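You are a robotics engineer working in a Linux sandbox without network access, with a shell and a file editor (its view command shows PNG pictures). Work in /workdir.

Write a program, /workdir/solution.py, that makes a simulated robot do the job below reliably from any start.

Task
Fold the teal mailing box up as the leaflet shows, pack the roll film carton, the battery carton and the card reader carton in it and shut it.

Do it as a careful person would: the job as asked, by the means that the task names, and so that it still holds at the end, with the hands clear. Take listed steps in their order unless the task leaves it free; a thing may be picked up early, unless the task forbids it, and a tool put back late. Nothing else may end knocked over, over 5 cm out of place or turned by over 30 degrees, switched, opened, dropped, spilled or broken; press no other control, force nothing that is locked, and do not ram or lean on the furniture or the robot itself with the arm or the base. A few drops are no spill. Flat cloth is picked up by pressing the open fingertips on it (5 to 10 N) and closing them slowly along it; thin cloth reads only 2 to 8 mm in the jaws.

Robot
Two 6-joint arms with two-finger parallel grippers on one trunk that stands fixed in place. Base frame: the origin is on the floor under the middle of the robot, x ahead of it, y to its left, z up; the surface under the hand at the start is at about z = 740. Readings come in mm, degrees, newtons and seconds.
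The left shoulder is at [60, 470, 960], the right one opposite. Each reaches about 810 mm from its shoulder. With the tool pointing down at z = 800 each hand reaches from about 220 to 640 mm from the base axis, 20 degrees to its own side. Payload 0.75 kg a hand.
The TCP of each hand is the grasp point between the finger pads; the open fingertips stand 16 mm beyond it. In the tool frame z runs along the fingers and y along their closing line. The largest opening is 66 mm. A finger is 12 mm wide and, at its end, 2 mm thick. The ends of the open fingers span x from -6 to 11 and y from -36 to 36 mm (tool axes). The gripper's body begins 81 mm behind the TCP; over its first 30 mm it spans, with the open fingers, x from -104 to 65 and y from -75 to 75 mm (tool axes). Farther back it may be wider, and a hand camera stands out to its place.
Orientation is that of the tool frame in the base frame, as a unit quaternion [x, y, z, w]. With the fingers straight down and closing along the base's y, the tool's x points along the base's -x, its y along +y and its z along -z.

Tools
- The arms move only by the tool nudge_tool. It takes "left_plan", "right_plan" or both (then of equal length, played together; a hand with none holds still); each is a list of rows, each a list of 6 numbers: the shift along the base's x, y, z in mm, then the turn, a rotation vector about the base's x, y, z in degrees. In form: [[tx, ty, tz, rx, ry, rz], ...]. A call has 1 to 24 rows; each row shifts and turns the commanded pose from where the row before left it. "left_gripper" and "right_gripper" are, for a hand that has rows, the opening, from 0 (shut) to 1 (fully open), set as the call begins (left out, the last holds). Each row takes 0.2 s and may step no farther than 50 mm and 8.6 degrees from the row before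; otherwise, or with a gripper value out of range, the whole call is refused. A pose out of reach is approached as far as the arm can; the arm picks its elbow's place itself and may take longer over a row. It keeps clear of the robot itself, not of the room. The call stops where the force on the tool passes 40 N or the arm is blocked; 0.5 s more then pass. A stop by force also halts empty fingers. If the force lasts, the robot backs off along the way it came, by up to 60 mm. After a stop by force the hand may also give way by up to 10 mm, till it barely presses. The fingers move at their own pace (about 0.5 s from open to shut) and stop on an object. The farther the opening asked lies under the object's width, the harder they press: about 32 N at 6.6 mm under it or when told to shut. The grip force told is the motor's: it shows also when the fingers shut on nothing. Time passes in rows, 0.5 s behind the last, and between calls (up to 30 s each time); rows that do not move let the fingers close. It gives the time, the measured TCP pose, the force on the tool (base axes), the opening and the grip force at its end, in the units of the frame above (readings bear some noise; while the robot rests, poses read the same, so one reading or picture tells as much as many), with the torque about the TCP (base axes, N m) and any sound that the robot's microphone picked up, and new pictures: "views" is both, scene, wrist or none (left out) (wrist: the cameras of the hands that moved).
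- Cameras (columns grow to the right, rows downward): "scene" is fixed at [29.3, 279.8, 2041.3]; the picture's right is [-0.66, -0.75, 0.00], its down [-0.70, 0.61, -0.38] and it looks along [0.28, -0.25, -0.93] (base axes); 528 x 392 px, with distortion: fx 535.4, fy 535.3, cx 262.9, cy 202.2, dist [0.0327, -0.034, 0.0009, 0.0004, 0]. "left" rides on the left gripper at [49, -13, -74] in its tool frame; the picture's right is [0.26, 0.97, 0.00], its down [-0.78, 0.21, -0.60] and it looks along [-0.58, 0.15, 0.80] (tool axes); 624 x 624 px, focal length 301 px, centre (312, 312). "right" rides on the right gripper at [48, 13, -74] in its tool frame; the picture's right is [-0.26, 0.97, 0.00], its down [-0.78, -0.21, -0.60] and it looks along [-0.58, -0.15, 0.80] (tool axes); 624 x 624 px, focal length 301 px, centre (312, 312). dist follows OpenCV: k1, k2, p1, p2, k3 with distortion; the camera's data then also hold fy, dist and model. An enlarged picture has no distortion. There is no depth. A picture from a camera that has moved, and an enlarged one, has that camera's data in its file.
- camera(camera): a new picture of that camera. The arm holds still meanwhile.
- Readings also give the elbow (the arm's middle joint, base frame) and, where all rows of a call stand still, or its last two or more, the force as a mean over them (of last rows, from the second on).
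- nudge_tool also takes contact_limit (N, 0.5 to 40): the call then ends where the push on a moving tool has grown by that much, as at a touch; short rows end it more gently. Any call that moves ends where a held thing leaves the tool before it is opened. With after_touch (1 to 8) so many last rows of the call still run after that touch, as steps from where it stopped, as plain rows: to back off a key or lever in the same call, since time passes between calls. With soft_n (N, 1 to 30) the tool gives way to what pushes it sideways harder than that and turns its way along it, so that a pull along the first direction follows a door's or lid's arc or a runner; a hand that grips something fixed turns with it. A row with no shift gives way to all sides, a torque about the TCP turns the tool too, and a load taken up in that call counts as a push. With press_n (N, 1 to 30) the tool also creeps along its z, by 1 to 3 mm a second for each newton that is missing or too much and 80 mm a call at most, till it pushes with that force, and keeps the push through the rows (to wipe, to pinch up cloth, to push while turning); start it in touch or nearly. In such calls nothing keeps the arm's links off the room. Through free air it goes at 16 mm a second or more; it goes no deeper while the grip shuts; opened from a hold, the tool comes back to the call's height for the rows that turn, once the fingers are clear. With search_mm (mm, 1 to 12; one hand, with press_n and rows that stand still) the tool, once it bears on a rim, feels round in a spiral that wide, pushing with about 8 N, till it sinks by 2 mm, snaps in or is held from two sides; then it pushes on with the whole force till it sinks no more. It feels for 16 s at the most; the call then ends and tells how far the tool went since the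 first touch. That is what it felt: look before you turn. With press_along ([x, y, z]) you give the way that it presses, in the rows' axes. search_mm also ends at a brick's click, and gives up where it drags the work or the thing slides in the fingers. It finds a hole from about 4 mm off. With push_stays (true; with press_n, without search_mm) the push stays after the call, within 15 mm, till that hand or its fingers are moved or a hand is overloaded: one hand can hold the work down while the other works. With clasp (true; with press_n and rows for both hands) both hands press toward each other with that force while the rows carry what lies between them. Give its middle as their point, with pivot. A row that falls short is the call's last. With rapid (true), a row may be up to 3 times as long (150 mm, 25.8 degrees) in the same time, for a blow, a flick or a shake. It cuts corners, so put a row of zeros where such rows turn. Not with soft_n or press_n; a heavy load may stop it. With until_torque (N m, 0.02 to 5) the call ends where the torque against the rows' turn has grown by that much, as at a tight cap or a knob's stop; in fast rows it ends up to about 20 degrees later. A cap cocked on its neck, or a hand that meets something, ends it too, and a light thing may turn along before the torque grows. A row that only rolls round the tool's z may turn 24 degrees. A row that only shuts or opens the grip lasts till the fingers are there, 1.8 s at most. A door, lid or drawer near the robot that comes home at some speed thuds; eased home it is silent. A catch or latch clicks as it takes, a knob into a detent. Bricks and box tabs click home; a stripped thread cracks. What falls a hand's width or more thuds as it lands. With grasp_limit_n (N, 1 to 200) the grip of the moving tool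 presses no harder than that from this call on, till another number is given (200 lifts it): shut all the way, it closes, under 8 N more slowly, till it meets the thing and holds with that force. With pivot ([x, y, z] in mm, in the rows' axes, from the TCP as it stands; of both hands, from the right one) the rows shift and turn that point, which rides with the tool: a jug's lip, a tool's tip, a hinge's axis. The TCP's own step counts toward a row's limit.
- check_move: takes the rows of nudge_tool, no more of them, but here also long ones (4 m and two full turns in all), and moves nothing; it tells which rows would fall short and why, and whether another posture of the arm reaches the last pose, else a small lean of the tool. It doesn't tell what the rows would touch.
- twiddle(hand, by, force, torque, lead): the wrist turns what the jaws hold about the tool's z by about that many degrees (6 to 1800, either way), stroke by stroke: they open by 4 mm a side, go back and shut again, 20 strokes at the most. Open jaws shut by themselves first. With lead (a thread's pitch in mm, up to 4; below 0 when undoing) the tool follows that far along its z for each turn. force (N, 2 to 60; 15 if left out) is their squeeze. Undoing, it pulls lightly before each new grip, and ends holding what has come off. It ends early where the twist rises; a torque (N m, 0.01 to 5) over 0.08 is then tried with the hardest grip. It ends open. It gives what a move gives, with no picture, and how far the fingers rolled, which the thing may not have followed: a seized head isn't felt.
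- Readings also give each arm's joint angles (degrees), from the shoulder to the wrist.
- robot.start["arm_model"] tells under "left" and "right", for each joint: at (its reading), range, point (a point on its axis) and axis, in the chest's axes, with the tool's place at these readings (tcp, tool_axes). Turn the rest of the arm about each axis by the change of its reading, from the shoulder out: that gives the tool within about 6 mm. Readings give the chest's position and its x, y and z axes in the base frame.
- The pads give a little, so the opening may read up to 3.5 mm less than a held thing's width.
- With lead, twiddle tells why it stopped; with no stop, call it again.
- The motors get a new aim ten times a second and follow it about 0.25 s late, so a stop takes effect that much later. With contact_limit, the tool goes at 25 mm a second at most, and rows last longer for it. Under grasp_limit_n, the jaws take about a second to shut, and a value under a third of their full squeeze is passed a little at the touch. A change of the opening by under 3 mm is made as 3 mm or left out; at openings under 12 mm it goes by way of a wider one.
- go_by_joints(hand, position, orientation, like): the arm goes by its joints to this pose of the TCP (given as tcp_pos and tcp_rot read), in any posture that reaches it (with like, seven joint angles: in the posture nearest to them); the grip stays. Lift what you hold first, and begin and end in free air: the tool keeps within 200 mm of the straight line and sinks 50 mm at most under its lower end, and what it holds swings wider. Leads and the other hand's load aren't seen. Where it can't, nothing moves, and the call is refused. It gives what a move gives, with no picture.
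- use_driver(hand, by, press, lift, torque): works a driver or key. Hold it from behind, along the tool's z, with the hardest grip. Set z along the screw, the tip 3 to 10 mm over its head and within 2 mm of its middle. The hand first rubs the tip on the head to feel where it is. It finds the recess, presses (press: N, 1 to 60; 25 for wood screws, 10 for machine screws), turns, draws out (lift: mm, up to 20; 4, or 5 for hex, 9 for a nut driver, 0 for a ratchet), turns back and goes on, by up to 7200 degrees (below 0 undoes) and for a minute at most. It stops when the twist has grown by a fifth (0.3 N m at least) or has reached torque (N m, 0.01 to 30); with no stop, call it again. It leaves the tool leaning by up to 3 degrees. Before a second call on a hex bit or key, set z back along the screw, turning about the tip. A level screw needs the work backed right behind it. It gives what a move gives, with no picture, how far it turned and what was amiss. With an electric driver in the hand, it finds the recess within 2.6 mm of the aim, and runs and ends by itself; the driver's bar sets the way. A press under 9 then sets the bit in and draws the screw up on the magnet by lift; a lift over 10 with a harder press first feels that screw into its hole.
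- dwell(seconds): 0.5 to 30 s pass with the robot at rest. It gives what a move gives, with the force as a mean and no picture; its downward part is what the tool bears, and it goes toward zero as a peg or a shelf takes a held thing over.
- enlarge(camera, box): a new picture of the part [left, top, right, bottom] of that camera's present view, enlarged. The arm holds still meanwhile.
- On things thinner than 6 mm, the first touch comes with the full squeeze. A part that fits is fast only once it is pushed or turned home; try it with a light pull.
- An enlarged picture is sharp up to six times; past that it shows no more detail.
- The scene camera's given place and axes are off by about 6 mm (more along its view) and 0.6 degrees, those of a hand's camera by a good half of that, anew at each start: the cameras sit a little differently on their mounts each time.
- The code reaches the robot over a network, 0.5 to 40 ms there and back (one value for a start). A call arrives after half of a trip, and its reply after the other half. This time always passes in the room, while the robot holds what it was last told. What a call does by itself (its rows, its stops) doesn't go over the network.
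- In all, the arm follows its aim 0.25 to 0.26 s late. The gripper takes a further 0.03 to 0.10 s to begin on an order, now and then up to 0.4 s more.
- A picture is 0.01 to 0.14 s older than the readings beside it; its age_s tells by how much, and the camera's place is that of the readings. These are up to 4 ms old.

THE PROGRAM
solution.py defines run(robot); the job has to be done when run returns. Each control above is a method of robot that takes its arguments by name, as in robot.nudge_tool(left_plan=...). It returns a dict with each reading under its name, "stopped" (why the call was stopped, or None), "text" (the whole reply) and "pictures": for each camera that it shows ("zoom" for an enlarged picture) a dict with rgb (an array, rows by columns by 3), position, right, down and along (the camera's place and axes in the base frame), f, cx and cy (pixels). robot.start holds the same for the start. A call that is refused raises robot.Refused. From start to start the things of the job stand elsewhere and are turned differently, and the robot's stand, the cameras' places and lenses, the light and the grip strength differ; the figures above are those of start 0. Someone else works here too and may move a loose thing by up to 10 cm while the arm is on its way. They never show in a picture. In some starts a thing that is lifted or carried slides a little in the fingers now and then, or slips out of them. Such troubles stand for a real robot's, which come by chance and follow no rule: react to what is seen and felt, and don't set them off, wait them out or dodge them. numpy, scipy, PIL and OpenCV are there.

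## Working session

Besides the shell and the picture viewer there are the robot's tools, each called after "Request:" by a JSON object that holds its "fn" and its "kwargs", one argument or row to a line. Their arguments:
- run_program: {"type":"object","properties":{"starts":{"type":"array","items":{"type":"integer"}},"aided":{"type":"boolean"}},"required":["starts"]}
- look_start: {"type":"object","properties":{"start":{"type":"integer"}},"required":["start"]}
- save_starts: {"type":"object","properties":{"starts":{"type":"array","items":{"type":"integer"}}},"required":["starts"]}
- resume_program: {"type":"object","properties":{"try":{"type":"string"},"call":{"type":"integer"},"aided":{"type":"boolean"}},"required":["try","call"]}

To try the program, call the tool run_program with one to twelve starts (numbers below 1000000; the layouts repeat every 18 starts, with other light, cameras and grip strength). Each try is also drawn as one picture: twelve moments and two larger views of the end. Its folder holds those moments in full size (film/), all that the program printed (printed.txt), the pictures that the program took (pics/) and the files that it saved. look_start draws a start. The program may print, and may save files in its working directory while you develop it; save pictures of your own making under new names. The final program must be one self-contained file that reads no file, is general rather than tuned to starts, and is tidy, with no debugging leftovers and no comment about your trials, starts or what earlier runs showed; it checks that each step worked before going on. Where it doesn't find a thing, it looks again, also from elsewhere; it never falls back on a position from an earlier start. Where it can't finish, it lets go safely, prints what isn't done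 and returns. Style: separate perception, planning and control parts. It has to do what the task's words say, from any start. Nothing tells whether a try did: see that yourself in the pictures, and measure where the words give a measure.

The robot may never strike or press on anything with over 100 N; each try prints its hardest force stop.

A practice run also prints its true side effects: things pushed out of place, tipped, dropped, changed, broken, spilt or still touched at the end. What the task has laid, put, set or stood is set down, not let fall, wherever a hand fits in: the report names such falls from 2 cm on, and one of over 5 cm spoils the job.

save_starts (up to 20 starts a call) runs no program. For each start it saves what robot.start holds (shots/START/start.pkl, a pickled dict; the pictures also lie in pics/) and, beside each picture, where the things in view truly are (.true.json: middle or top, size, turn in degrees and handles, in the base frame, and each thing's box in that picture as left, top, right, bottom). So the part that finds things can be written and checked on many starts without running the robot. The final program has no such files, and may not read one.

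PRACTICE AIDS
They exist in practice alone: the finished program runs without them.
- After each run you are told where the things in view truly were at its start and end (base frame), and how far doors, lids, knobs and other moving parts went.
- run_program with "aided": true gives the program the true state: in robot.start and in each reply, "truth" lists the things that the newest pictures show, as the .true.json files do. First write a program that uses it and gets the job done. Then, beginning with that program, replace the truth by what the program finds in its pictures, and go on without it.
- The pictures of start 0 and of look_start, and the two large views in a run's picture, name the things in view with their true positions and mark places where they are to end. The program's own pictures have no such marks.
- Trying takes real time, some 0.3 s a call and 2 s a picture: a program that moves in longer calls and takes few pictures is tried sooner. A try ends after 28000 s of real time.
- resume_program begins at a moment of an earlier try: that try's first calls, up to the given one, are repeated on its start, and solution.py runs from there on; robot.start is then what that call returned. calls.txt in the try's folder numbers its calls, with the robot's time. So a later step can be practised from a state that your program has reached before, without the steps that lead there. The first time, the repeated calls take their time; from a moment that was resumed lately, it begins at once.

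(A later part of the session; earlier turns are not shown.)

```bash
cd /workdir; cat dev/g_rig.py dev/i_job.py dev/viz.py dev/z_dev.py dev/x.py dev/m1.py dev/m2.py dev/off.py dry.py tile.py
```

```text
class Trouble(Exception):
    """A step could not be done."""


NO_PUSH = np.zeros(3)


class Mark:
    """A pose that the tool is to pass, the force (N) it is to push with there, the speed (mm/s) of the way
    and, if the fingers are to move, their opening (mm) for the way."""

    def __init__(self, tool, push=NO_PUSH, speed=150.0, opening=None):
        self.tool, self.push, self.speed, self.opening = tool, np.asarray(push, float), speed, opening

    def seen_from(self, frame):
        return Mark(frame @ self.tool, frame[:3, :3] @ self.push, self.speed, self.opening)


class Arm:
    """One arm's state. Its paths list, for each row of 0.2 s, the true joint angles and the tool's push."""

    SAG = vec(0, 0.203, 0.088, 0.705, 0.6, 0)
    REST = vec(0, 0.147, 0.086, 0, 0, 0)
    FRICTION = vec(0.138, 0.57, 0.076, 0.106, 0.238, 0.168)
    LOAD_FRICTION = vec(0, 0.084, 0.102, 0, 0, 0)
    GIVE = vec(0.25, 0.21, 0.14, 0.8, 0.48, 2.0)

    def __init__(self, hand):
        self.hand = hand
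        self.told = Kinematics(hand)
        self.model = ArmModel(hand)
        self.readings = self.sent = self.wanted = None
        self.heading, self.strain, self.adrift = np.ones(6), np.zeros(6), True
        self.opening, self.force, self.push = 66.0, np.zeros(3), np.zeros(3)

    def update(self, reply):
        q = np.delete(reply[self.hand + "_joint angles"], 2)
        told = pose(reply[self.hand + "_tcp_pos"], Rotation.from_quat(reply[self.hand + "_tcp_rot"]).as_matrix())
        finer = self.told.solve(told, q)
        self.readings = (finer + q) / 2 if finer is not None and np.abs(finer - q).max() < 0.5 else q
        self.opening, self.force = reply[self.hand + "_opening"], np.array(reply[self.hand + "_force"])

    def reset(self):
        """After a stop the robot aims at about where it is."""
        self.wanted, self.strain, self.heading, self.adrift = self.readings, np.zeros(6), np.zeros(6), True
        self.sent = self.command(self.joints, NO_PUSH)

    @property
    def stance(self):
        return self.aim, self.push

    @property
    def kin(self):
        return self.model.kin

    @property
    def joints(self):
        return self.readings + self.model.offset

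    @property
    def aim(self):
        return self.wanted + self.model.offset

    @property
    def tool(self):
        return self.kin.forward(self.joints)

    @property
    def aimed_tool(self):
        return self.kin.forward(self.aim)

    def strain_of(self, joints, push):
        return self.GIVE * (push @ self.kin.jacobian(joints)[:3]) / 1000

    def command(self, joints, push):
        """The joint command that brings the soft joints to these angles, against weight and friction,
        while the tool pushes with this force."""
        wanted = joints - self.model.offset
        strain = self.strain_of(joints, push)
        step = wanted + strain - self.wanted - self.strain
        self.heading = np.where(np.abs(step) > 0.004, np.sign(step), self.heading)
        self.wanted, self.strain, self.push = wanted, strain, push
        load = self.told.weight_torques(wanted)
        drag = self.FRICTION + self.LOAD_FRICTION * np.abs(load)
        return wanted + strain - self.SAG * load - self.REST + self.heading * drag

    def rows(self, path):
        rows = []
        for joints, push in path:
            command = self.command(joints, push)
            a, b = self.told.forward(self.sent), self.told.forward(command)
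            row = np.r_[b[:3, 3] - a[:3, 3], rotvec(b[:3, :3] @ a[:3, :3].T)]
            excess = max(np.linalg.norm(row[:3]) / 49.5, np.linalg.norm(row[3:]) / 8.5)
            if excess > 1:
                row /= excess
                command = self.told.solve(pose(a[:3, 3] + row[:3], turn(row[3:]) @ a[:3, :3]), command)
            rows.append(row.tolist())
            self.sent = command
        return rows

    def line(self, marks, start=None):
        """A path along straight lines through these marks."""
        q, push = start or self.stance
        a, path = self.kin.forward(q), []
        for mark in marks:
            b = mark.tool
            steps = max(np.linalg.norm(b[:3, 3] - a[:3, 3]) / (0.2 * mark.speed), np.linalg.norm(mark.push - push) / 13,
                        np.linalg.norm(rotvec(b[:3, :3] @ a[:3, :3].T)) / min(6.0, 2.0 + 0.04 * mark.speed), 0.5)
            steps = int(np.ceil(steps - 0.05))
            for s in np.arange(1, steps + 1) / steps:
                q = self.kin.solve(blend(a, b, s), q)
                if self.kin.margin(q) < 1:
                    raise Trouble(f"the {self.hand} hand can't reach {b[:3, 3].round()}")
                path.append((q, push + s * (mark.push - push)))
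            a, push = b, mark.push
        return path

    def swing(self, goal, start=None):
        """A path that is straight in the joints."""
        start = self.aim if start is None else start
        poses = [self.kin.forward(start + s * (goal - start)) for s in np.linspace(0, 1, 13)]
        steps = max(max(np.linalg.norm(b[:3, 3] - a[:3, 3]) / 36, np.linalg.norm(rotvec(b @ inverse(a))) / 7)
                    for a, b in zip(poses, poses[1:])) * 12
        steps = int(max(steps, np.abs(goal - start).max() / 10)) + 1
        return [(start + (goal - start) * (i + 1) / steps, NO_PUSH) for i in range(steps)]


class Rig:
    """Talks to the robot."""

    def __init__(self, robot):
        self.robot = robot
        self.arms = {hand: Arm(hand) for hand in HANDS}
        self.note(robot.start)

    def note(self, reply):
        self.reply = reply
        for arm in self.arms.values():
            if arm.hand + "_tcp_pos" in reply:
                arm.update(reply)
        return reply

    def call(self, name, **arguments):
        return self.note(getattr(self.robot, name)(**arguments))

    def jump(self, hand, joints):
        """Goes by the joints, which also makes the commanded pose known."""
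        arm = self.arms[hand]
        arm.wanted = arm.readings
        command = arm.command(joints, NO_PUSH)
        goal = arm.told.forward(command)
        self.call("go_by_joints", hand=hand, position=goal[:3, 3].tolist(),
                  orientation=Rotation.from_matrix(goal[:3, :3]).as_quat().tolist(),
                  like=np.insert(command, 2, 0).tolist())
        arm.sent, arm.adrift = command, False

    def play(self, paths, openings=None, rest=0, carrying=False, **options):
        """Plays the hands' paths together, with the fingers set to these openings (mm) as they begin."""
        openings = openings or {}
        paths = {hand: list(paths.get(hand) or [self.arms[hand].stance]) for hand in {**paths, **openings}}
        length, first = max(map(len, paths.values())) + rest, 0
        while first < length:
            arguments = dict(options)
            for hand, path in paths.items():
                path += [path[-1]] * (length - len(path))
                arguments[hand + "_plan"] = self.arms[hand].rows(path[first:first + 24])
                if hand in openings:
                    arguments[hand + "_gripper"] = min(openings[hand] / 66.0, 1.0)
            reply = self.call("nudge_tool", **arguments)
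            reason = reply["stopped"] or ("a pose was out of reach" if "short by" in reply["text"] else None)
            if not reason:
                first += 24
                continue
            for hand, arm in self.arms.items():
                paths.setdefault(hand, [arm.stance])
                arm.reset()
            if carrying or "left the tool" not in reason:
                raise Trouble("a move was cut short: " + reason)
            first += int(re.search(r"row (\d+)", reason + " row 1").group(1))

    def picture(self, camera):
        return Picture(self.call("camera", camera=camera)["pictures"][camera])

    def close_up(self, camera_pose, points):
        """The scene camera's enlarged picture of these points."""
        whole = self.robot.start["pictures"]["scene"]
        height, width = whole["rgb"].shape[:2]
        p = apply(inverse(camera_pose), points)
        pixels = p[:, :2] / p[:, 2:] * whole["f"] + (whole["cx"], whole["cy"])
        low = np.clip(pixels.min(0) - 6, 0, (width - 40, height - 40))
        high = np.clip(pixels.max(0) + 6, low + 40, (width, height))
        return Picture(self.call("enlarge", camera="scene", box=[int(v) for v in (*low, *high)])["pictures"]["zoom"])


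class Job:
    def __init__(self, robot):
        self.rig = Rig(robot)
        self.arms = self.rig.arms
        self.scene = Picture(robot.start["pictures"]["scene"]).told_pose
        self.box = None
        self.angles = dict.fromkeys(CREASES, 0.0)

    def corners(self, margin=0.0):
        points = np.concatenate([apply(self.box @ m, np.c_[PANELS[name][3], np.zeros(len(PANELS[name][3]))])
                                 for name, m in panel_poses(self.angles).items()])
        return np.concatenate([points + margin * vec(x, y, 0) for x in (-1, 1) for y in (-1, 1)])

    def find_blank(self):
        whole = self.rig.picture("scene")
        self.box = search_box(whole, self.scene, self.angles, TABLE_Z, range(0, 360, 4))
        picture = self.rig.close_up(self.scene, self.corners(15))
        fit = Fit(picture, self.scene, self.box, {}, spread_of(camera=(6, 0.6), box=(5, 2))).run((24, 12, 6, 4))
        show(fit, "blank")
        self.box = fit.state()[1]
        return fit

    def survey(self):
        for hand, arm in self.arms.items():
            self.rig.jump(hand, parked(arm))
        overview = self.find_blank()
        sightings = []
        for hand, arm in self.arms.items():
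            errors = np.eye(4)
            for i, q in enumerate(survey_postures(arm, self.box)):
                self.rig.play({hand: arm.swing(q)}, rest=2, views="wrist")
                picture = Picture(self.rig.reply["pictures"][hand])
                guess = arm.model.camera(arm.readings)
                fit = Fit(picture, guess @ errors, self.box, {}, spread_of(camera=(8, 4))).run((40, 30, 16, 8, 4))
                show(fit, hand)
                if fit.share() > 0.7:
                    errors = inverse(guess) @ fit.state()[0]
                    sightings.append((hand, arm.readings, inverse(self.box) @ fit.state()[0], fit.spread()[:6, :6]))
            self.rig.play({hand: arm.swing(parked(arm))})
        models, box, misfit = calibrate(sightings, self.box)
        log('misfit', misfit, [m.errors for m in models.values()], box[:3, 3], yaw_of(box))
        for hand, arm in self.arms.items():
            arm.model = models[hand]
        self.box = box
        guess = box @ inverse(overview.state()[1]) @ overview.state()[0]
        self.scene = Fit(overview.picture, guess, box, {}, spread_of(camera=(6, 0.6))).run((6, 4)).state()[0]

    def look(self, camera="scene", reaches=(20, 10, 5, 4), slack=(6, 3), **loose):
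        if camera == "scene":
            picture, where, sure = self.rig.close_up(self.scene, self.corners(15)), self.scene, (0.1, 0.01)
        else:
            arm = self.arms[camera]
            picture, where, sure = self.rig.picture(camera), arm.model.camera(arm.readings), (0.5, 0.15)
        spread = spread_of(camera=sure, box=slack, lift=(0.3, 0.2), **{**dict.fromkeys(CREASES, 1.5), **loose})
        fit = Fit(picture, where, self.box, self.angles, spread).run(reaches)
        _, box, self.angles = fit.state()
        self.box = flat_pose(*box[:2, 3], yaw_of(box), self.box[2, 3])
        show(fit, camera)
        return fit


def draw_fit(fit,scale=1):
    m=cv2.resize(fit.picture.rgb[:,:,::-1],None,fx=scale,fy=scale).copy()
    if hasattr(fit,'pixels'):
      for p,ok,sh,e in zip(fit.pixels,fit.matched,fit.shown,fit.ends):
        cv2.circle(m,tuple(int(round(x*16)) for x in (p+.5)*scale-.5),20,((0,255,0) if e else (0,255,255)) if ok else ((0,0,255) if sh else (255,0,0)),-1,cv2.LINE_AA,4)
    return m
def tile(I,cols,S,fn='/workdir/tmp/t.png'):
    I=[cv2.resize(m,(S,int(m.shape[0]*S/m.shape[1])),interpolation=cv2.INTER_AREA) for m in I]
    rows=[]
    for i in range(0,len(I),cols):
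        H=max(m.shape[0] for m in I[i:i+cols]); c=np.zeros((H,S*cols,3),np.uint8)
        for j,m in enumerate(I[i:i+cols]): c[:m.shape[0],j*S:(j+1)*S]=m
        rows.append(c)
    cv2.imwrite(fn,np.vstack(rows))
def load_pic(path):
    import json
    c=json.load(open(path[:-4]+'.json')); c['rgb']=cv2.imread(path)[:,:,::-1]; return c
np.set_printoptions(precision=1,suppress=True,linewidth=220)
import pickle,time,base64,os
np.set_printoptions(precision=1,suppress=True,linewidth=220)
LOG=open('log.txt','w'); CALLS=[]; RIG=[None]
def log(*a): print(*a,file=LOG,flush=True)
def truth(): return {t['name'].replace('teal mailing box','').strip():t for t in RIG[0].reply.get('truth',[])}
SHORT={'left side':'sideL','right side':'sideR','left front ear':'earFL','right front ear':'earFR','left back ear':'earBL','right back ear':'earBR','front wall':'front','wall top':'top','inner wall':'inner','back wall':'back','lid':'lid','lid flap':'flap','left lid wing':'wingL','right lid wing':'wingR'}
def tstr():
    T=truth()
    return ('TRUE '+str(T['']['centre'])+str(T['']['yaw'])+'/'+str(T['']['tilt'])+' '+' '.join(f"{SHORT[n]}={t['now']:.0f}" for n,t in sorted(T.items()) if n in SHORT and abs(t['now'])>1.5 and (not ONLY or SHORT[n] in ONLY))) if '' in T else ''
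def ncall(): return len(CALLS)+BASE[0]
BASE=[0]; ONLY=[]
def show(fit,name):
    _,b,a=fit.state()
    log(f'#{ncall()} fit {name} share {fit.share():.2f} n {fit.matched.sum()} box',b[:3,3],round(yaw_of(b),1),' '.join(f'{k}={v:.0f}' for k,v in a.items() if abs(v)>2),tstr())
    os.makedirs('fits',exist_ok=True); cv2.imwrite(f'fits/{ncall():03d}_{name}.jpg',draw_fit(fit))
    pickle.dump((fit.start,fit.prior,CALLS[-1][2].get('pictures')),open(f'fits/{ncall():03d}_{name}.pkl','wb'))
_call=Rig.call
def call(self,name,**kw):
    r=_call(self,name,**kw); RIG[0]=self
    CALLS.append((name,kw,{k:(v if k!='pictures' else {c:{a:(b if a!='rgb' else cv2.imencode('.png',b)[1]) for a,b in p.items()} for c,p in v.items()}) for k,v in r.items()},{h:(a.sent,a.wanted,a.heading) for h,a in self.arms.items()}))
    known=('t:','left_','right_','chest','left joints','right joints')
    if name in('nudge_tool','go_by_joints','dwell'):
        for l in r['text'].split('\n'):
            if not l.startswith(known): log(f'#{ncall()} !!',l[:200])
    return r
Rig.call=call
def tip(job,h,pt=(3,0,16),tag=''):
    a=job.arms[h]; p=apply(inverse(job.box)@a.tool,pt); w=apply(inverse(job.box)@a.aimed_tool,pt)
    log(f'#{ncall()} {tag} {h} tip',p,'err',p-w,'F',a.force@job.box[:3,:3],'o',a.opening,tstr())
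def checkpoint(job,name):
    r=job.rig.robot; rep=job.rig.reply; job.rig.robot=None; job.rig.reply=None
    st={k:v for k,v in job.__dict__.items() if k not in('rig','stroke')}
    if hasattr(job,'stroke'): st['_stroke']=(job.stroke.opening,{n:[m.__dict__ for m in r] for n,r in job.stroke.runs.items()})
    st['arms']={h:{**{k:v for k,v in a.__dict__.items() if k not in('model','told')},'errors':a.model.errors} for h,a in job.arms.items()}
    scene=dict(r.start['pictures']['scene']) if not SCENE else SCENE[0]; scene=dict(scene); scene['rgb']=np.zeros(scene['rgb'].shape[:2]+(0,),'u1')
    pickle.dump((ncall(),st,scene),open(f'ck_{name}.pkl','wb')); job.rig.robot=r; job.rig.reply=rep
    log('CHECKPOINT',name,ncall())
SCENE=[]
def restore(robot,blob):
    n,st,scene=pickle.loads(base64.b64decode(blob)); BASE[0]=n; SCENE.append(scene)
    job=Work.__new__(Work); job.rig=Rig.__new__(Rig); job.rig.robot=robot; job.rig.arms={h:Arm(h) for h in HANDS}; job.rig.reply=robot.start
    robot.start.setdefault('pictures',{})['scene']=scene
    arms=st.pop('arms'); job.__dict__.update(st); job.arms=job.rig.arms
    for h,a in arms.items():
        job.arms[h].model=ArmModel(h,a.pop('errors')); job.arms[h].adrift=False; job.arms[h].__dict__.update(a)
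    RIG[0]=job.rig
    if '_stroke' in st: job.stroke=Stroke(st['_stroke'][0],**{n:[Mark(**m) for m in r] for n,r in st['_stroke'][1].items()})
    return job
def run(robot):
    t=time.time()
    try: main(restore(robot,BLOB) if 'BLOB' in globals() else Work(robot))
    except Trouble as e: log('TROUBLE',e); print('TROUBLE',e)
    finally: pickle.dump(CALLS,open('log.pkl','wb')); log('real s',round(time.time()-t))
def now(name): return [t for n,t in truth().items() if SHORT.get(n)==name][0]['now']
def station(job,x,y,yaw): return flat_pose(x,y,yaw,job.box[2,3])
def stepwise(job,hand,stroke,run,pics=(),pt=None):
    a=job.arms[hand]
    for i,m in enumerate(stroke.marks(job.box,run)):
        job.rig.play({hand:a.line([m])},None if m.opening is None else {hand:m.opening},rest=1,**({'views':'wrist'} if i in pics else {})); tip(job,hand,pt if pt is not None else (3,0,16),tag=f'{run}{i}')
def mv(job,hand,marks,rest=1,**kw):
    job.rig.play({hand:job.arms[hand].line([m.seen_from(job.box) for m in marks])},rest=rest,**kw)
def where(job,h,pt): return apply(inverse(job.box)@job.arms[h].tool,pt)
def cheat(job):
    for n,t in truth().items():
        if n in SHORT: job.angles[SHORT[n]]=t['now']
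def main(job):
    log('wall',time.time())
    job.survey()
    job.look()
    job.rig.close_up(job.scene, block((240,660),(-440,-60),(760,760),200))
    T=truth(); log('scene',job.scene.tolist())
    checkpoint(job,'survey')
    arm=job.arms['right']
    for n in ('roll film carton','battery carton','card reader carton'):
        t=T[n]; c=vec(*t['centre']); best=None
        for lean,flip in product((0,12,-12,24,-24),(1,-1)):
            axes=turn(EZ*t['yaw'])@turn(EY*lean)@facing(-EZ,flip*EX)
            tool=placed(c+70*EZ,axes); s=min(slack(arm,[tool,placed(c,axes)]),16)-abs(lean)/6
            if best is None or s>best[0]: best=s,tool
        job.travel('right',best[1],66); job.rig.play({'right':[arm.stance]},rest=1,views='wrist')
        log(ncall(),n,round(best[0]),t['centre'],t['yaw'])
    log('wall',time.time())
def main(job):
    name='sideL'; spots = [(0, -45), (0, 45), (40, -45)]
    hand, stroke, holding = job.team(lambda arm: scoops(job.angles, name, 53.3, (0, -25, 25, -45, 45), 150), spots, 30)
    job.hold(job.other(hand), holding); job.reach(hand,stroke)
    T=stroke.runs['scoop'][0].tool; axes=T[:3,:3]; a=job.arms[hand]
    pt=lowest_tip(axes,56,-np.sign(T[0,1])); F=crease_frame(job.angles,name); out=F[:3,1]; L=53.3
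    at=lambda an,r,lift=-1.5: placed(on_arc(F,an,r,25,lift),axes,pt)
    for down,inw,n in ((5,9,3),(12,9,3),(12,14,3),(12,14,1),(12,18,3),(18,14,3),(12,6,3)):
        mv(job,hand,[Mark(at(0,L+7,10)),Mark(at(0,L+4,-2.5),speed=50),Mark(at(0,L,-2.5),-down*EZ),Mark(at(0,L,-2.5),-down*EZ-(inw+0.5*down)*out)],rest=2)
        p0=where(job,hand,pt); o0=a.opening; f0=a.force@job.box[:3,:3]
        mv(job,hand,[Mark(at(0,L,-2.5),-2*EZ-inw*out)]+[Mark(at(x,L),-inw*out) for x in np.linspace(0,12,n+1)[1:]],rest=0)
        p1=where(job,hand,pt); t1=now(name); o1=a.opening; f1=a.force@job.box[:3,:3]
        job.rig.call('dwell',seconds=1); p2=where(job,hand,pt); t2=now(name)
        log(down,inw,n,'start',p0,o0,f0,'lift',p1,t1,o1,f1,'slip %.1f'%(p1[2]-p0[2]-L*sind(t1)),'later %.1f'%(p2[2]-p0[2]-L*sind(t2)),tstr())
        mv(job,hand,[Mark(at(6,L+12))],rest=0)
import glob,time,pickle,sys
exec(''.join(open(f).read() for f in sorted(glob.glob('/workdir/dev/[a-y]_*.py'))+['/workdir/dev/viz.py']))
def rundir(run): return '/workdir/runs/'+run if __import__('os').path.isdir('/workdir/runs/'+run) else sorted(glob.glob('/workdir/runs/'+('' if run=='last' else run)+'*'))[-1]
def loadlog(run): return pickle.load(open(rundir(run)+'/log.pkl','rb'))
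def pic(p):
    p=dict(p); p['rgb']=cv2.imdecode(p['rgb'],1); return Picture(p)
def meas(r,h): return pose(r[h+'_tcp_pos'],Rotation.from_quat(r[h+'_tcp_rot']).as_matrix())
def joints(r,h):
    a=Arm(h); a.update(r); return a.readings
# dry run of solution.py with a perfect robot and no pictures
import os,sys; os.environ['DRY']='1'
os.makedirs('/workdir/tmp/dry',exist_ok=True); os.chdir('/workdir/tmp/dry')
exec(open('/workdir/solution.py').read())
class R:
    start={'pictures':{}}
class Rep(dict):
    def __missing__(s,k): return 0
def _call(self,name,**kw):
    for h,a in self.arms.items():
        a.readings=a.wanted
        if h+'_gripper' in kw: a.opening=kw[h+'_gripper']*66
    self.reply=Rep(stopped=None,text='',pictures={}); N[0]+=1; T[0]+=0.5+0.2*len(kw.get('left_plan') or kw.get('right_plan') or []); return self.reply
N=[0];T=[0]
Job.look=lambda *a,**k: None
def get_under(self,hand,stroke): self.reach(hand,stroke); self.perform(hand,stroke,'scoop')
Work.get_under=get_under
exec(os.environ.get('PRE',''))
run(R()); print('calls',N[0],'sim s',round(T[0]))
print(''.join(l for l in open('log.txt') if l.startswith(('team','TROUBLE','real'))))
import sys,cv2,numpy as np,glob,os
# usage: tile.py run cols size names...
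run=sorted(glob.glob('/workdir/runs/*'))[-1] if sys.argv[1]=='last' else glob.glob('/workdir/runs/'+sys.argv[1]+'*')[0]
cols=int(sys.argv[2]); S=int(sys.argv[3]); F=[]
for n in sys.argv[4:]:
    F+=sorted(glob.glob(run+'/'+(n if '/' in n or n.endswith('g') else 'pics/'+n+'*.png')))
I=[cv2.imread(f) for f in F]
I=[cv2.resize(m,(S,int(m.shape[0]*S/m.shape[1])),interpolation=cv2.INTER_AREA) for m in I]
rows=[]
for i in range(0,len(I),cols):
    H=max(m.shape[0] for m in I[i:i+cols]); c=np.zeros((H,S*cols,3),np.uint8)
    for j,m in enumerate(I[i:i+cols]):
        c[:m.shape[0],j*S:(j+1)*S]=m; cv2.putText(c,os.path.basename(F[i+j])[:-4],(j*S+4,16),0,0.5,(0,255,255),1,cv2.LINE_AA)
    rows.append(c)
cv2.imwrite('/workdir/tmp/t.png',np.vstack(rows)); print(run,len(F))
```

```bash
cd /workdir; sed -n 1,330p dev/h_plan.py
```

```text
def facing(z, x):
    """Tool axes with the fingers along z and the tool's x as near to x as may be."""
    z = unit(z)
    y = unit(np.cross(z, x))
    return np.stack([np.cross(y, z), y, z], 1)


def leaning(heading, lean, roll=0.0):
    """Tool axes: fingers down but tipped by `lean` toward the compass direction `heading`, the camera on the
    side they come from, then rolled about the fingers."""
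    return turn(EZ * heading) @ turn(EY * -lean) @ np.diag([-1.0, 1, -1]) @ turn(EZ * roll)


def placed(point, axes, tool_point=(3, 0, 16)):
    """The tool pose with these axes that puts a point of the tool (the tip of the shut fingers) at a place."""
    return pose(np.asarray(point, float) - axes @ tool_point, axes)


READY = vec(30, 10, 100, 0, 60, 0)


def posture(arm, tool):
    """Joint angles for a tool pose with the wrist bent the usual way; None if there are none."""
    q = arm.kin.solve(tool, READY)
    if q is not None and q[4] < 0:
        q = np.r_[q[:3], wrap(q[3] + 180), -q[4], wrap(q[5] + 180)]
    if q is not None:
        q[3:] = wrap(q[3:])
    return q if arm.kin.margin(q) > 4 else None


def bearing(arm, point):
    return np.degrees(np.arctan2(*(np.asarray(point)[1::-1] - arm.kin.shoulder[1::-1])))


def parked(arm):
    point = vec(300, -480 * arm.kin.sign, 980)
    return posture(arm, placed(point, leaning(bearing(arm, point), 0)))


def finger_section(opening, back):
    """Points on the fingers' surface at this distance behind their end, in the tool's frame."""
    low, high = -2 - 0.38 * min(back, 71), 8.5 + 0.176 * back + max(0, min(back, 66) - 54) * 0.57
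    faces = 0.1 * back, 1.5 + min(0.435 * back, 15.5 + 0.176 * back)
    return np.array([(x, side * (opening / 2 + y), 16 - back)
                     for y in faces for x in np.linspace(low, high, 3) for side in (-1, 1)])


@lru_cache
def finger_points(opening):
    return np.concatenate([finger_section(opening, back) for back in (0, 4, 9, 14, 20, 27, 35, 44, 54, 66, 78)])


def block(xs, ys, zs, spacing=20):
    axes = [np.linspace(a, b, int(abs(b - a) / spacing) + 2) for a, b in (xs, ys, zs)]
    return np.stack(np.meshgrid(*axes), -1).reshape(-1, 3)


BODY = np.concatenate([block((-22, 20), (-76, 76), (-74, -100)), block((-110, -40), (-26, 26), (-90, -140)),
                       block((20, 63), (-25, 25), (-71, -90)), block((-25, 25), (-30, 30), (-110, -220))])


def hand_points(tool, opening):
    return apply(tool, np.concatenate([finger_points(opening), BODY]))


def survey_postures(arm, box):
    """Postures from which the hand's camera sees the flat blank from many sides, one after the other."""
    middle = apply(box, (0, 50, 0))
    middle[:2] = np.clip(middle[:2], (280, -50), (400, 200))
    heading = bearing(arm, middle)
    postures = []
    for swing, lean, roll, height in ((0, 5, 0, 140), (-60, 30, 10, 105), (-60, 35, 80, 100), (0, 40, 130, 100),
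                                      (60, 35, 50, 95), (50, 30, -50, 115), (0, 45, -120, 95), (0, 20, -70, 95)):
        axes = leaning(heading + swing, lean, roll + swing)
        sight = axes @ nominal_mount(arm.hand)[:3, 2]
        tip = middle + height * EZ - np.r_[unit(sight[:2]) * min(90, -height * np.hypot(*sight[:2]) / sight[2]), 0]
        for back in range(0, 200, 10):
            tool = placed(tip - back * vec(cosd(heading), sind(heading), 0), axes)
            tool[0, 3] -= max(0.0, hand_points(tool, 66)[:, 0].max() - 470)
            q = posture(arm, tool)
            if q is not None and 35 < q[2] < 150 and abs(q[3]) < 95 and 18 < q[4] < 115:
                postures.append(q)
                break
    return postures


def crease_frame(angles, name):
    """A frame on a crease, in the box's frame: x along the crease's axis, y the way the panel points at an
    angle of zero, z the way it folds."""
    parent, point, axis, _ = PANELS[name]
    return panel_poses(angles)[parent] @ pose(point, np.stack([axis, np.cross(EZ, axis), EZ], 1))


def on_arc(frame, angle, radius, along=0.0, lift=0.0):
    """The point at this radius on a panel folded by this angle, `lift` off its middle plane toward its inside."""
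    return apply(frame, (along, radius * cosd(angle) - lift * sind(angle), radius * sind(angle) + lift * cosd(angle)))


def lowest_tip(axes, opening=0.0, side=1):
    """The point of a finger's end that touches a level surface first."""
    slope = axes[2, 0]
    return vec(3.25 if abs(slope) < 0.03 else -2 if slope > 0 else 8.5, side * opening / 2, 16)


class Room:
    """What a hand has to keep clear of."""

    PLATE = vec(178, 0, 845)
    FAR, FAR_SLOPE = 490.0, 0.5
    RIGHT, RIGHT_HEIGHT = -60.0, 42.0

    def __init__(self, box, angles):
        self.table = box[2, 3]
        self.cards = {name: (inverse(box @ m), np.r_[PANELS[name][3].min(0), 0], np.r_[PANELS[name][3].max(0), CARD])
                      for name, m in panel_poses(angles).items()}
        self.lying = {name for name, m in panel_poses(angles).items() if m[2, 2] > 0.99}

    def to_card(self, points, but=()):
        nearest = np.inf
        for name, (back, low, high) in self.cards.items():
            if name not in but:
                p = apply(back, points)
                nearest = min(nearest, np.linalg.norm(np.maximum(np.maximum(low - p, p - high), 0), axis=1).min())
        return nearest

    def clearance(self, tools, opening, working=True, but=()):
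        """The least distance (mm) of a hand at these poses. Working fingers may touch the table and the card."""
        fingers, body = (np.concatenate([apply(tool, part) for tool in tools]) for part in (finger_points(opening), BODY))
        x, y, z = np.concatenate([fingers, body]).T
        free = body if working else np.concatenate([fingers, body])
        height = z - self.table
        return min(np.maximum(x - self.PLATE[0], z - self.PLATE[2]).min(),
                   np.maximum(self.FAR + self.FAR_SLOPE * height - x, self.RIGHT - y).min(),
                   np.maximum(y - self.RIGHT, height - self.RIGHT_HEIGHT).min() if not working else np.inf,
                   free[:, 2].min() - self.table, self.to_card(free, but) - 4)


def slack(arm, tools):
    """How many degrees the arm keeps from its joints' ends, from a stretched elbow and from a straight wrist."""
    q, least = posture(arm, tools[0]), np.inf
    for tool in tools:
        q = None if q is None else arm.kin.solve(tool, q)
        if q is None:
            return -99.0
        least = min(least, arm.kin.margin(q) - 3, q[2] - 27, q[4] - 10, 110 - abs(q[3]))
    return least


def strained_slack(arm, mark, opening):
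    """A push is made by aiming beyond the mark. That aim, too, has to be in reach and clear of the robot."""
    q = posture(arm, mark.tool)
    if q is None:
        return -99.0
    q = q + arm.strain_of(q, mark.push)
    x, _, z = hand_points(arm.kin.forward(q), opening).T
    return min(3 * (arm.kin.margin(q) - 2), np.maximum(x - Room.PLATE[0], z - Room.PLATE[2]).min())


def swept(tools, opening):
    return cKDTree(np.concatenate([hand_points(tool, opening) for tool in tools]))


def gap(first, second):
    """The least distance between the spaces that two hands sweep."""
    small, large = sorted((first, second), key=lambda tree: tree.n)
    return min(large.query(small.data, distance_upper_bound=40)[0].min(), 40.0)


class Stroke:
    """A way for one hand to do something: an opening (mm) and named runs of marks in the box's frame.
    `cost` tells how much less it is liked than others. `touches` names the standing panels that the fingers
    may come near, `moves` the panels that will have left their place, and `shared` the runs for which the other
    hand's work is planned, if not all."""

    def __init__(self, opening, cost=0.0, touches=PANELS, moves=(), shared=(), **runs):
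        self.opening, self.cost, self.runs = opening, cost, runs
        self.touches, self.moves, self.shared = touches, moves, shared

    def marks(self, box, *names):
        return [mark.seen_from(box) for name in names or self.runs for mark in self.runs[name]]

    def seen_from(self, frame):
        return Stroke(self.opening, self.cost, self.touches, self.moves, self.shared,
                      **{name: self.marks(frame, name) for name in self.runs})

    def tools(self, box, *names):
        kept = []
        for mark in self.marks(box, *names):
            if all(np.abs(mark.tool - tool).max() > 10 or np.abs(mark.tool - tool)[:3, :3].max() > 0.15 for tool in kept):
                kept.append(mark.tool)
        return kept


ENOUGH = 16.0


def rated(arm, strokes, box, room):
    """Those of the strokes that can be done, each with the least of its margins and the space it sweeps."""
    found = []
    for stroke in strokes:
        tools = stroke.tools(box)
        margin = min(slack(arm, tools), ENOUGH)
        if margin > 0:
            margin = min(margin, strained_slack(arm, max(stroke.marks(box), key=lambda mark: mark.push @ mark.push),
                                                stroke.opening))
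        if margin > 0:
            descent = np.concatenate([apply(tools[0], finger_points(stroke.opening)) + z * EZ for z in range(0, 41, 8)])
            margin = min(margin, room.clearance(tools, stroke.opening, but=stroke.moves), 3 * (room.to_card(descent) - 3))
        if margin > 0 and stroke.touches is not PANELS:
            fingers = np.concatenate([apply(tool, finger_points(stroke.opening)) for tool in tools])
            margin = min(margin, 2 * (room.to_card(fingers, room.lying.union(stroke.touches)) - 4))
        if margin > 0:
            found.append((margin, stroke, swept(stroke.tools(box, *stroke.shared), stroke.opening)))
    return found


def best_pair(first, second):
    """Of two hands' rated strokes, the two that go together best, and their worth."""
    def worth(a, b, apart=np.inf):
        margin = min(a[0], b[0], apart - 12)
        return margin - a[1].cost - b[1].cost if margin > 0 else -np.inf

    best = -np.inf, None, None
    for a, b in sorted(product(first, second), key=lambda pair: -worth(*pair)):
        if worth(a, b) <= best[0]:
            break
        best = max(best, (worth(a, b, gap(a[2], b[2])), a[1], b[1]), key=lambda choice: choice[0])
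    return best


def best_team(work, *helps):
    """The rated stroke of one hand that goes best with each of several jobs of the other hand.
    Gives its worth, the stroke and the other hand's strokes."""
    best = -np.inf,
    for choice in sorted(work, key=lambda choice: choice[1].cost - choice[0]):
        if choice[0] - choice[1].cost <= best[0]:
            break
        pairs = [best_pair([choice], job) for job in helps]
        worth = min((pair[0] for pair in pairs), default=choice[0] - choice[1].cost)
        best = max(best, (worth, choice[1], *(pair[2] for pair in pairs)), key=lambda team: team[0])
    return best


def route(arm, goal, opening, room, other):
    """A clear path in free air from where the arm is aimed to a tool pose, which it comes down on."""
    end = posture(arm, goal)
    if end is None:
        raise Trouble(f"the {arm.hand} hand can't reach {goal[:3, 3].round()}")
    width, best = max(opening, round(arm.opening)), (-np.inf, None)
    for back, height in product((0, 50, 110, 200), (50, 100, 150, 220, 290)):
        over = []
        for tool in (arm.aimed_tool, goal):
            rise = pose((0, 0, max(room.table + height - apply(tool, (3, 0, 16))[2], 0))) @ tool
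            over.append([rise, pose(back * unit(vec(0, -arm.kin.sign, 0))) @ rise])
        try:
            up = arm.line([Mark(tool) for tool in over[0]], (arm.aim, NO_PUSH))
            down = arm.line([Mark(tool) for tool in over[1]], (end, NO_PUSH))[::-1]
        except Trouble:
            continue
        across = arm.swing(down[0][0], up[-1][0])
        tools = [arm.kin.forward(q) for q in np.linspace(up[-1][0], down[0][0], 2 * len(across) + 1)]
        margin = min(room.clearance(tools, width, working=False) - 4, min(q[4] for q, _ in up + down) - 6, 12)
        if other:
            margin = min(margin, gap(swept(tools, width), swept([other.tool], round(other.opening))) - 8)
        if margin > best[0]:
            best = margin, up + across + down[1:] + [(end, NO_PUSH)]
        if margin >= 12:
            break
    if best[0] < -2:
        raise Trouble(f"the {arm.hand} hand finds no clear way")
    return [step for step, before in zip(best[1], [None] + best[1])
            if before is None or np.abs(step[0] - before[0]).max() > 1e-3]


def holds(arm, box, spots, force, height=CARD):
    """Strokes that press the shut fingers on the card at one of these spots."""
    for rank, spot in enumerate(spots):
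        for axes, lean in natural_axes(arm, box, (*spot, 0), (0, 10, 20, 28, 36, 44, 52), swings=(0, 25, 50)):
            over, on = (placed((*spot, z), axes, lowest_tip(axes)) for z in (height + 12, height))
            yield Stroke(0, 1.5 * rank + lean / 20, (), press=[Mark(over), Mark(on, speed=40), Mark(on, -force * EZ)])


def drags(arm, stages, angles, force=9):
    """Strokes, in the base frame, that press a fingertip on the card and slide it through these poses."""
    box = stages[0]
    own = -arm.kin.sign * np.sign(box[1, 1])
    spots = [(0, 100), (0, 160), (0, 45)] if own > 0 else [(0, -45), (0, -100)]
    for stroke in holds(arm, box, spots, force):
        last = stroke.runs["press"][-1]
        way = [(stage @ last.tool)[:3, 3] for stage in stages]
        pull = 0.8 * force * unit(way[-1] - way[0] + 1e-6)
        yield Stroke(0, stroke.cost, (), press=stroke.marks(box),
                     slide=[Mark(stage @ last.tool, last.push + pull) for stage in stages])


def tows(arm, stages):
    """Strokes, in the base frame, that pinch the double front wall and slide the box through these poses."""
    for along, lean, tilt, flip in product((0, -30, 30), (0, 14, -14, 28, -28), (0, 6), (1, -1)):
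        axes = turn(EX * tilt) @ turn(EY * lean) @ facing(-EZ, flip * EX)
        over, on = (placed((along, -68, z), axes) for z in (75, 38))
        yield Stroke(36, abs(along) / 30 + abs(lean) / 14 + tilt / 3 + 5 * (arm.kin.sign * stages[0][1, 1] < 0),
                     grip=[Mark(stages[0] @ over), Mark(stages[0] @ on)] + [Mark(stages[0] @ on, opening=0)] * 5,
                     slide=[Mark(stage @ on, speed=100) for stage in stages],
                     ease=[Mark(stages[-1] @ on, opening=36)] * 2 + [Mark(stages[-1] @ over, opening=36)])


def normal_at(frame, angle):
    return frame[:3, :3] @ (0, -sind(angle), cosd(angle))


def radial_at(frame, angle):
    return frame[:3, :3] @ (0, cosd(angle), sind(angle))


class Scoop:
    """Open jaws across a crease, with the inner face of the outer finger behind the panel's free edge."""

    def __init__(self, frame, length, along, lean, side, opening, tilt=11):
        self.frame, self.length, self.along, self.opening = frame, length, along, opening
        self.axes = frame[:3, :3] @ turn(EX * -tilt) @ turn(EY * lean) @ np.diag([-side, side, -1.0])
        self.tip = lowest_tip(self.axes, opening, side)

    def at(self, angle, radius, lift=-CARD / 2):
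        return placed(on_arc(self.frame, angle, radius, self.along, lift), self.axes, self.tip)

    def bearing_on(self, angle, squeeze):
        """On the edge of the panel at this angle, pushing toward the crease and against the crease's spring."""
        return Mark(self.at(angle, self.length), 220 / self.length * normal_at(self.frame, angle)
                    - squeeze * radial_at(self.frame, angle))
```

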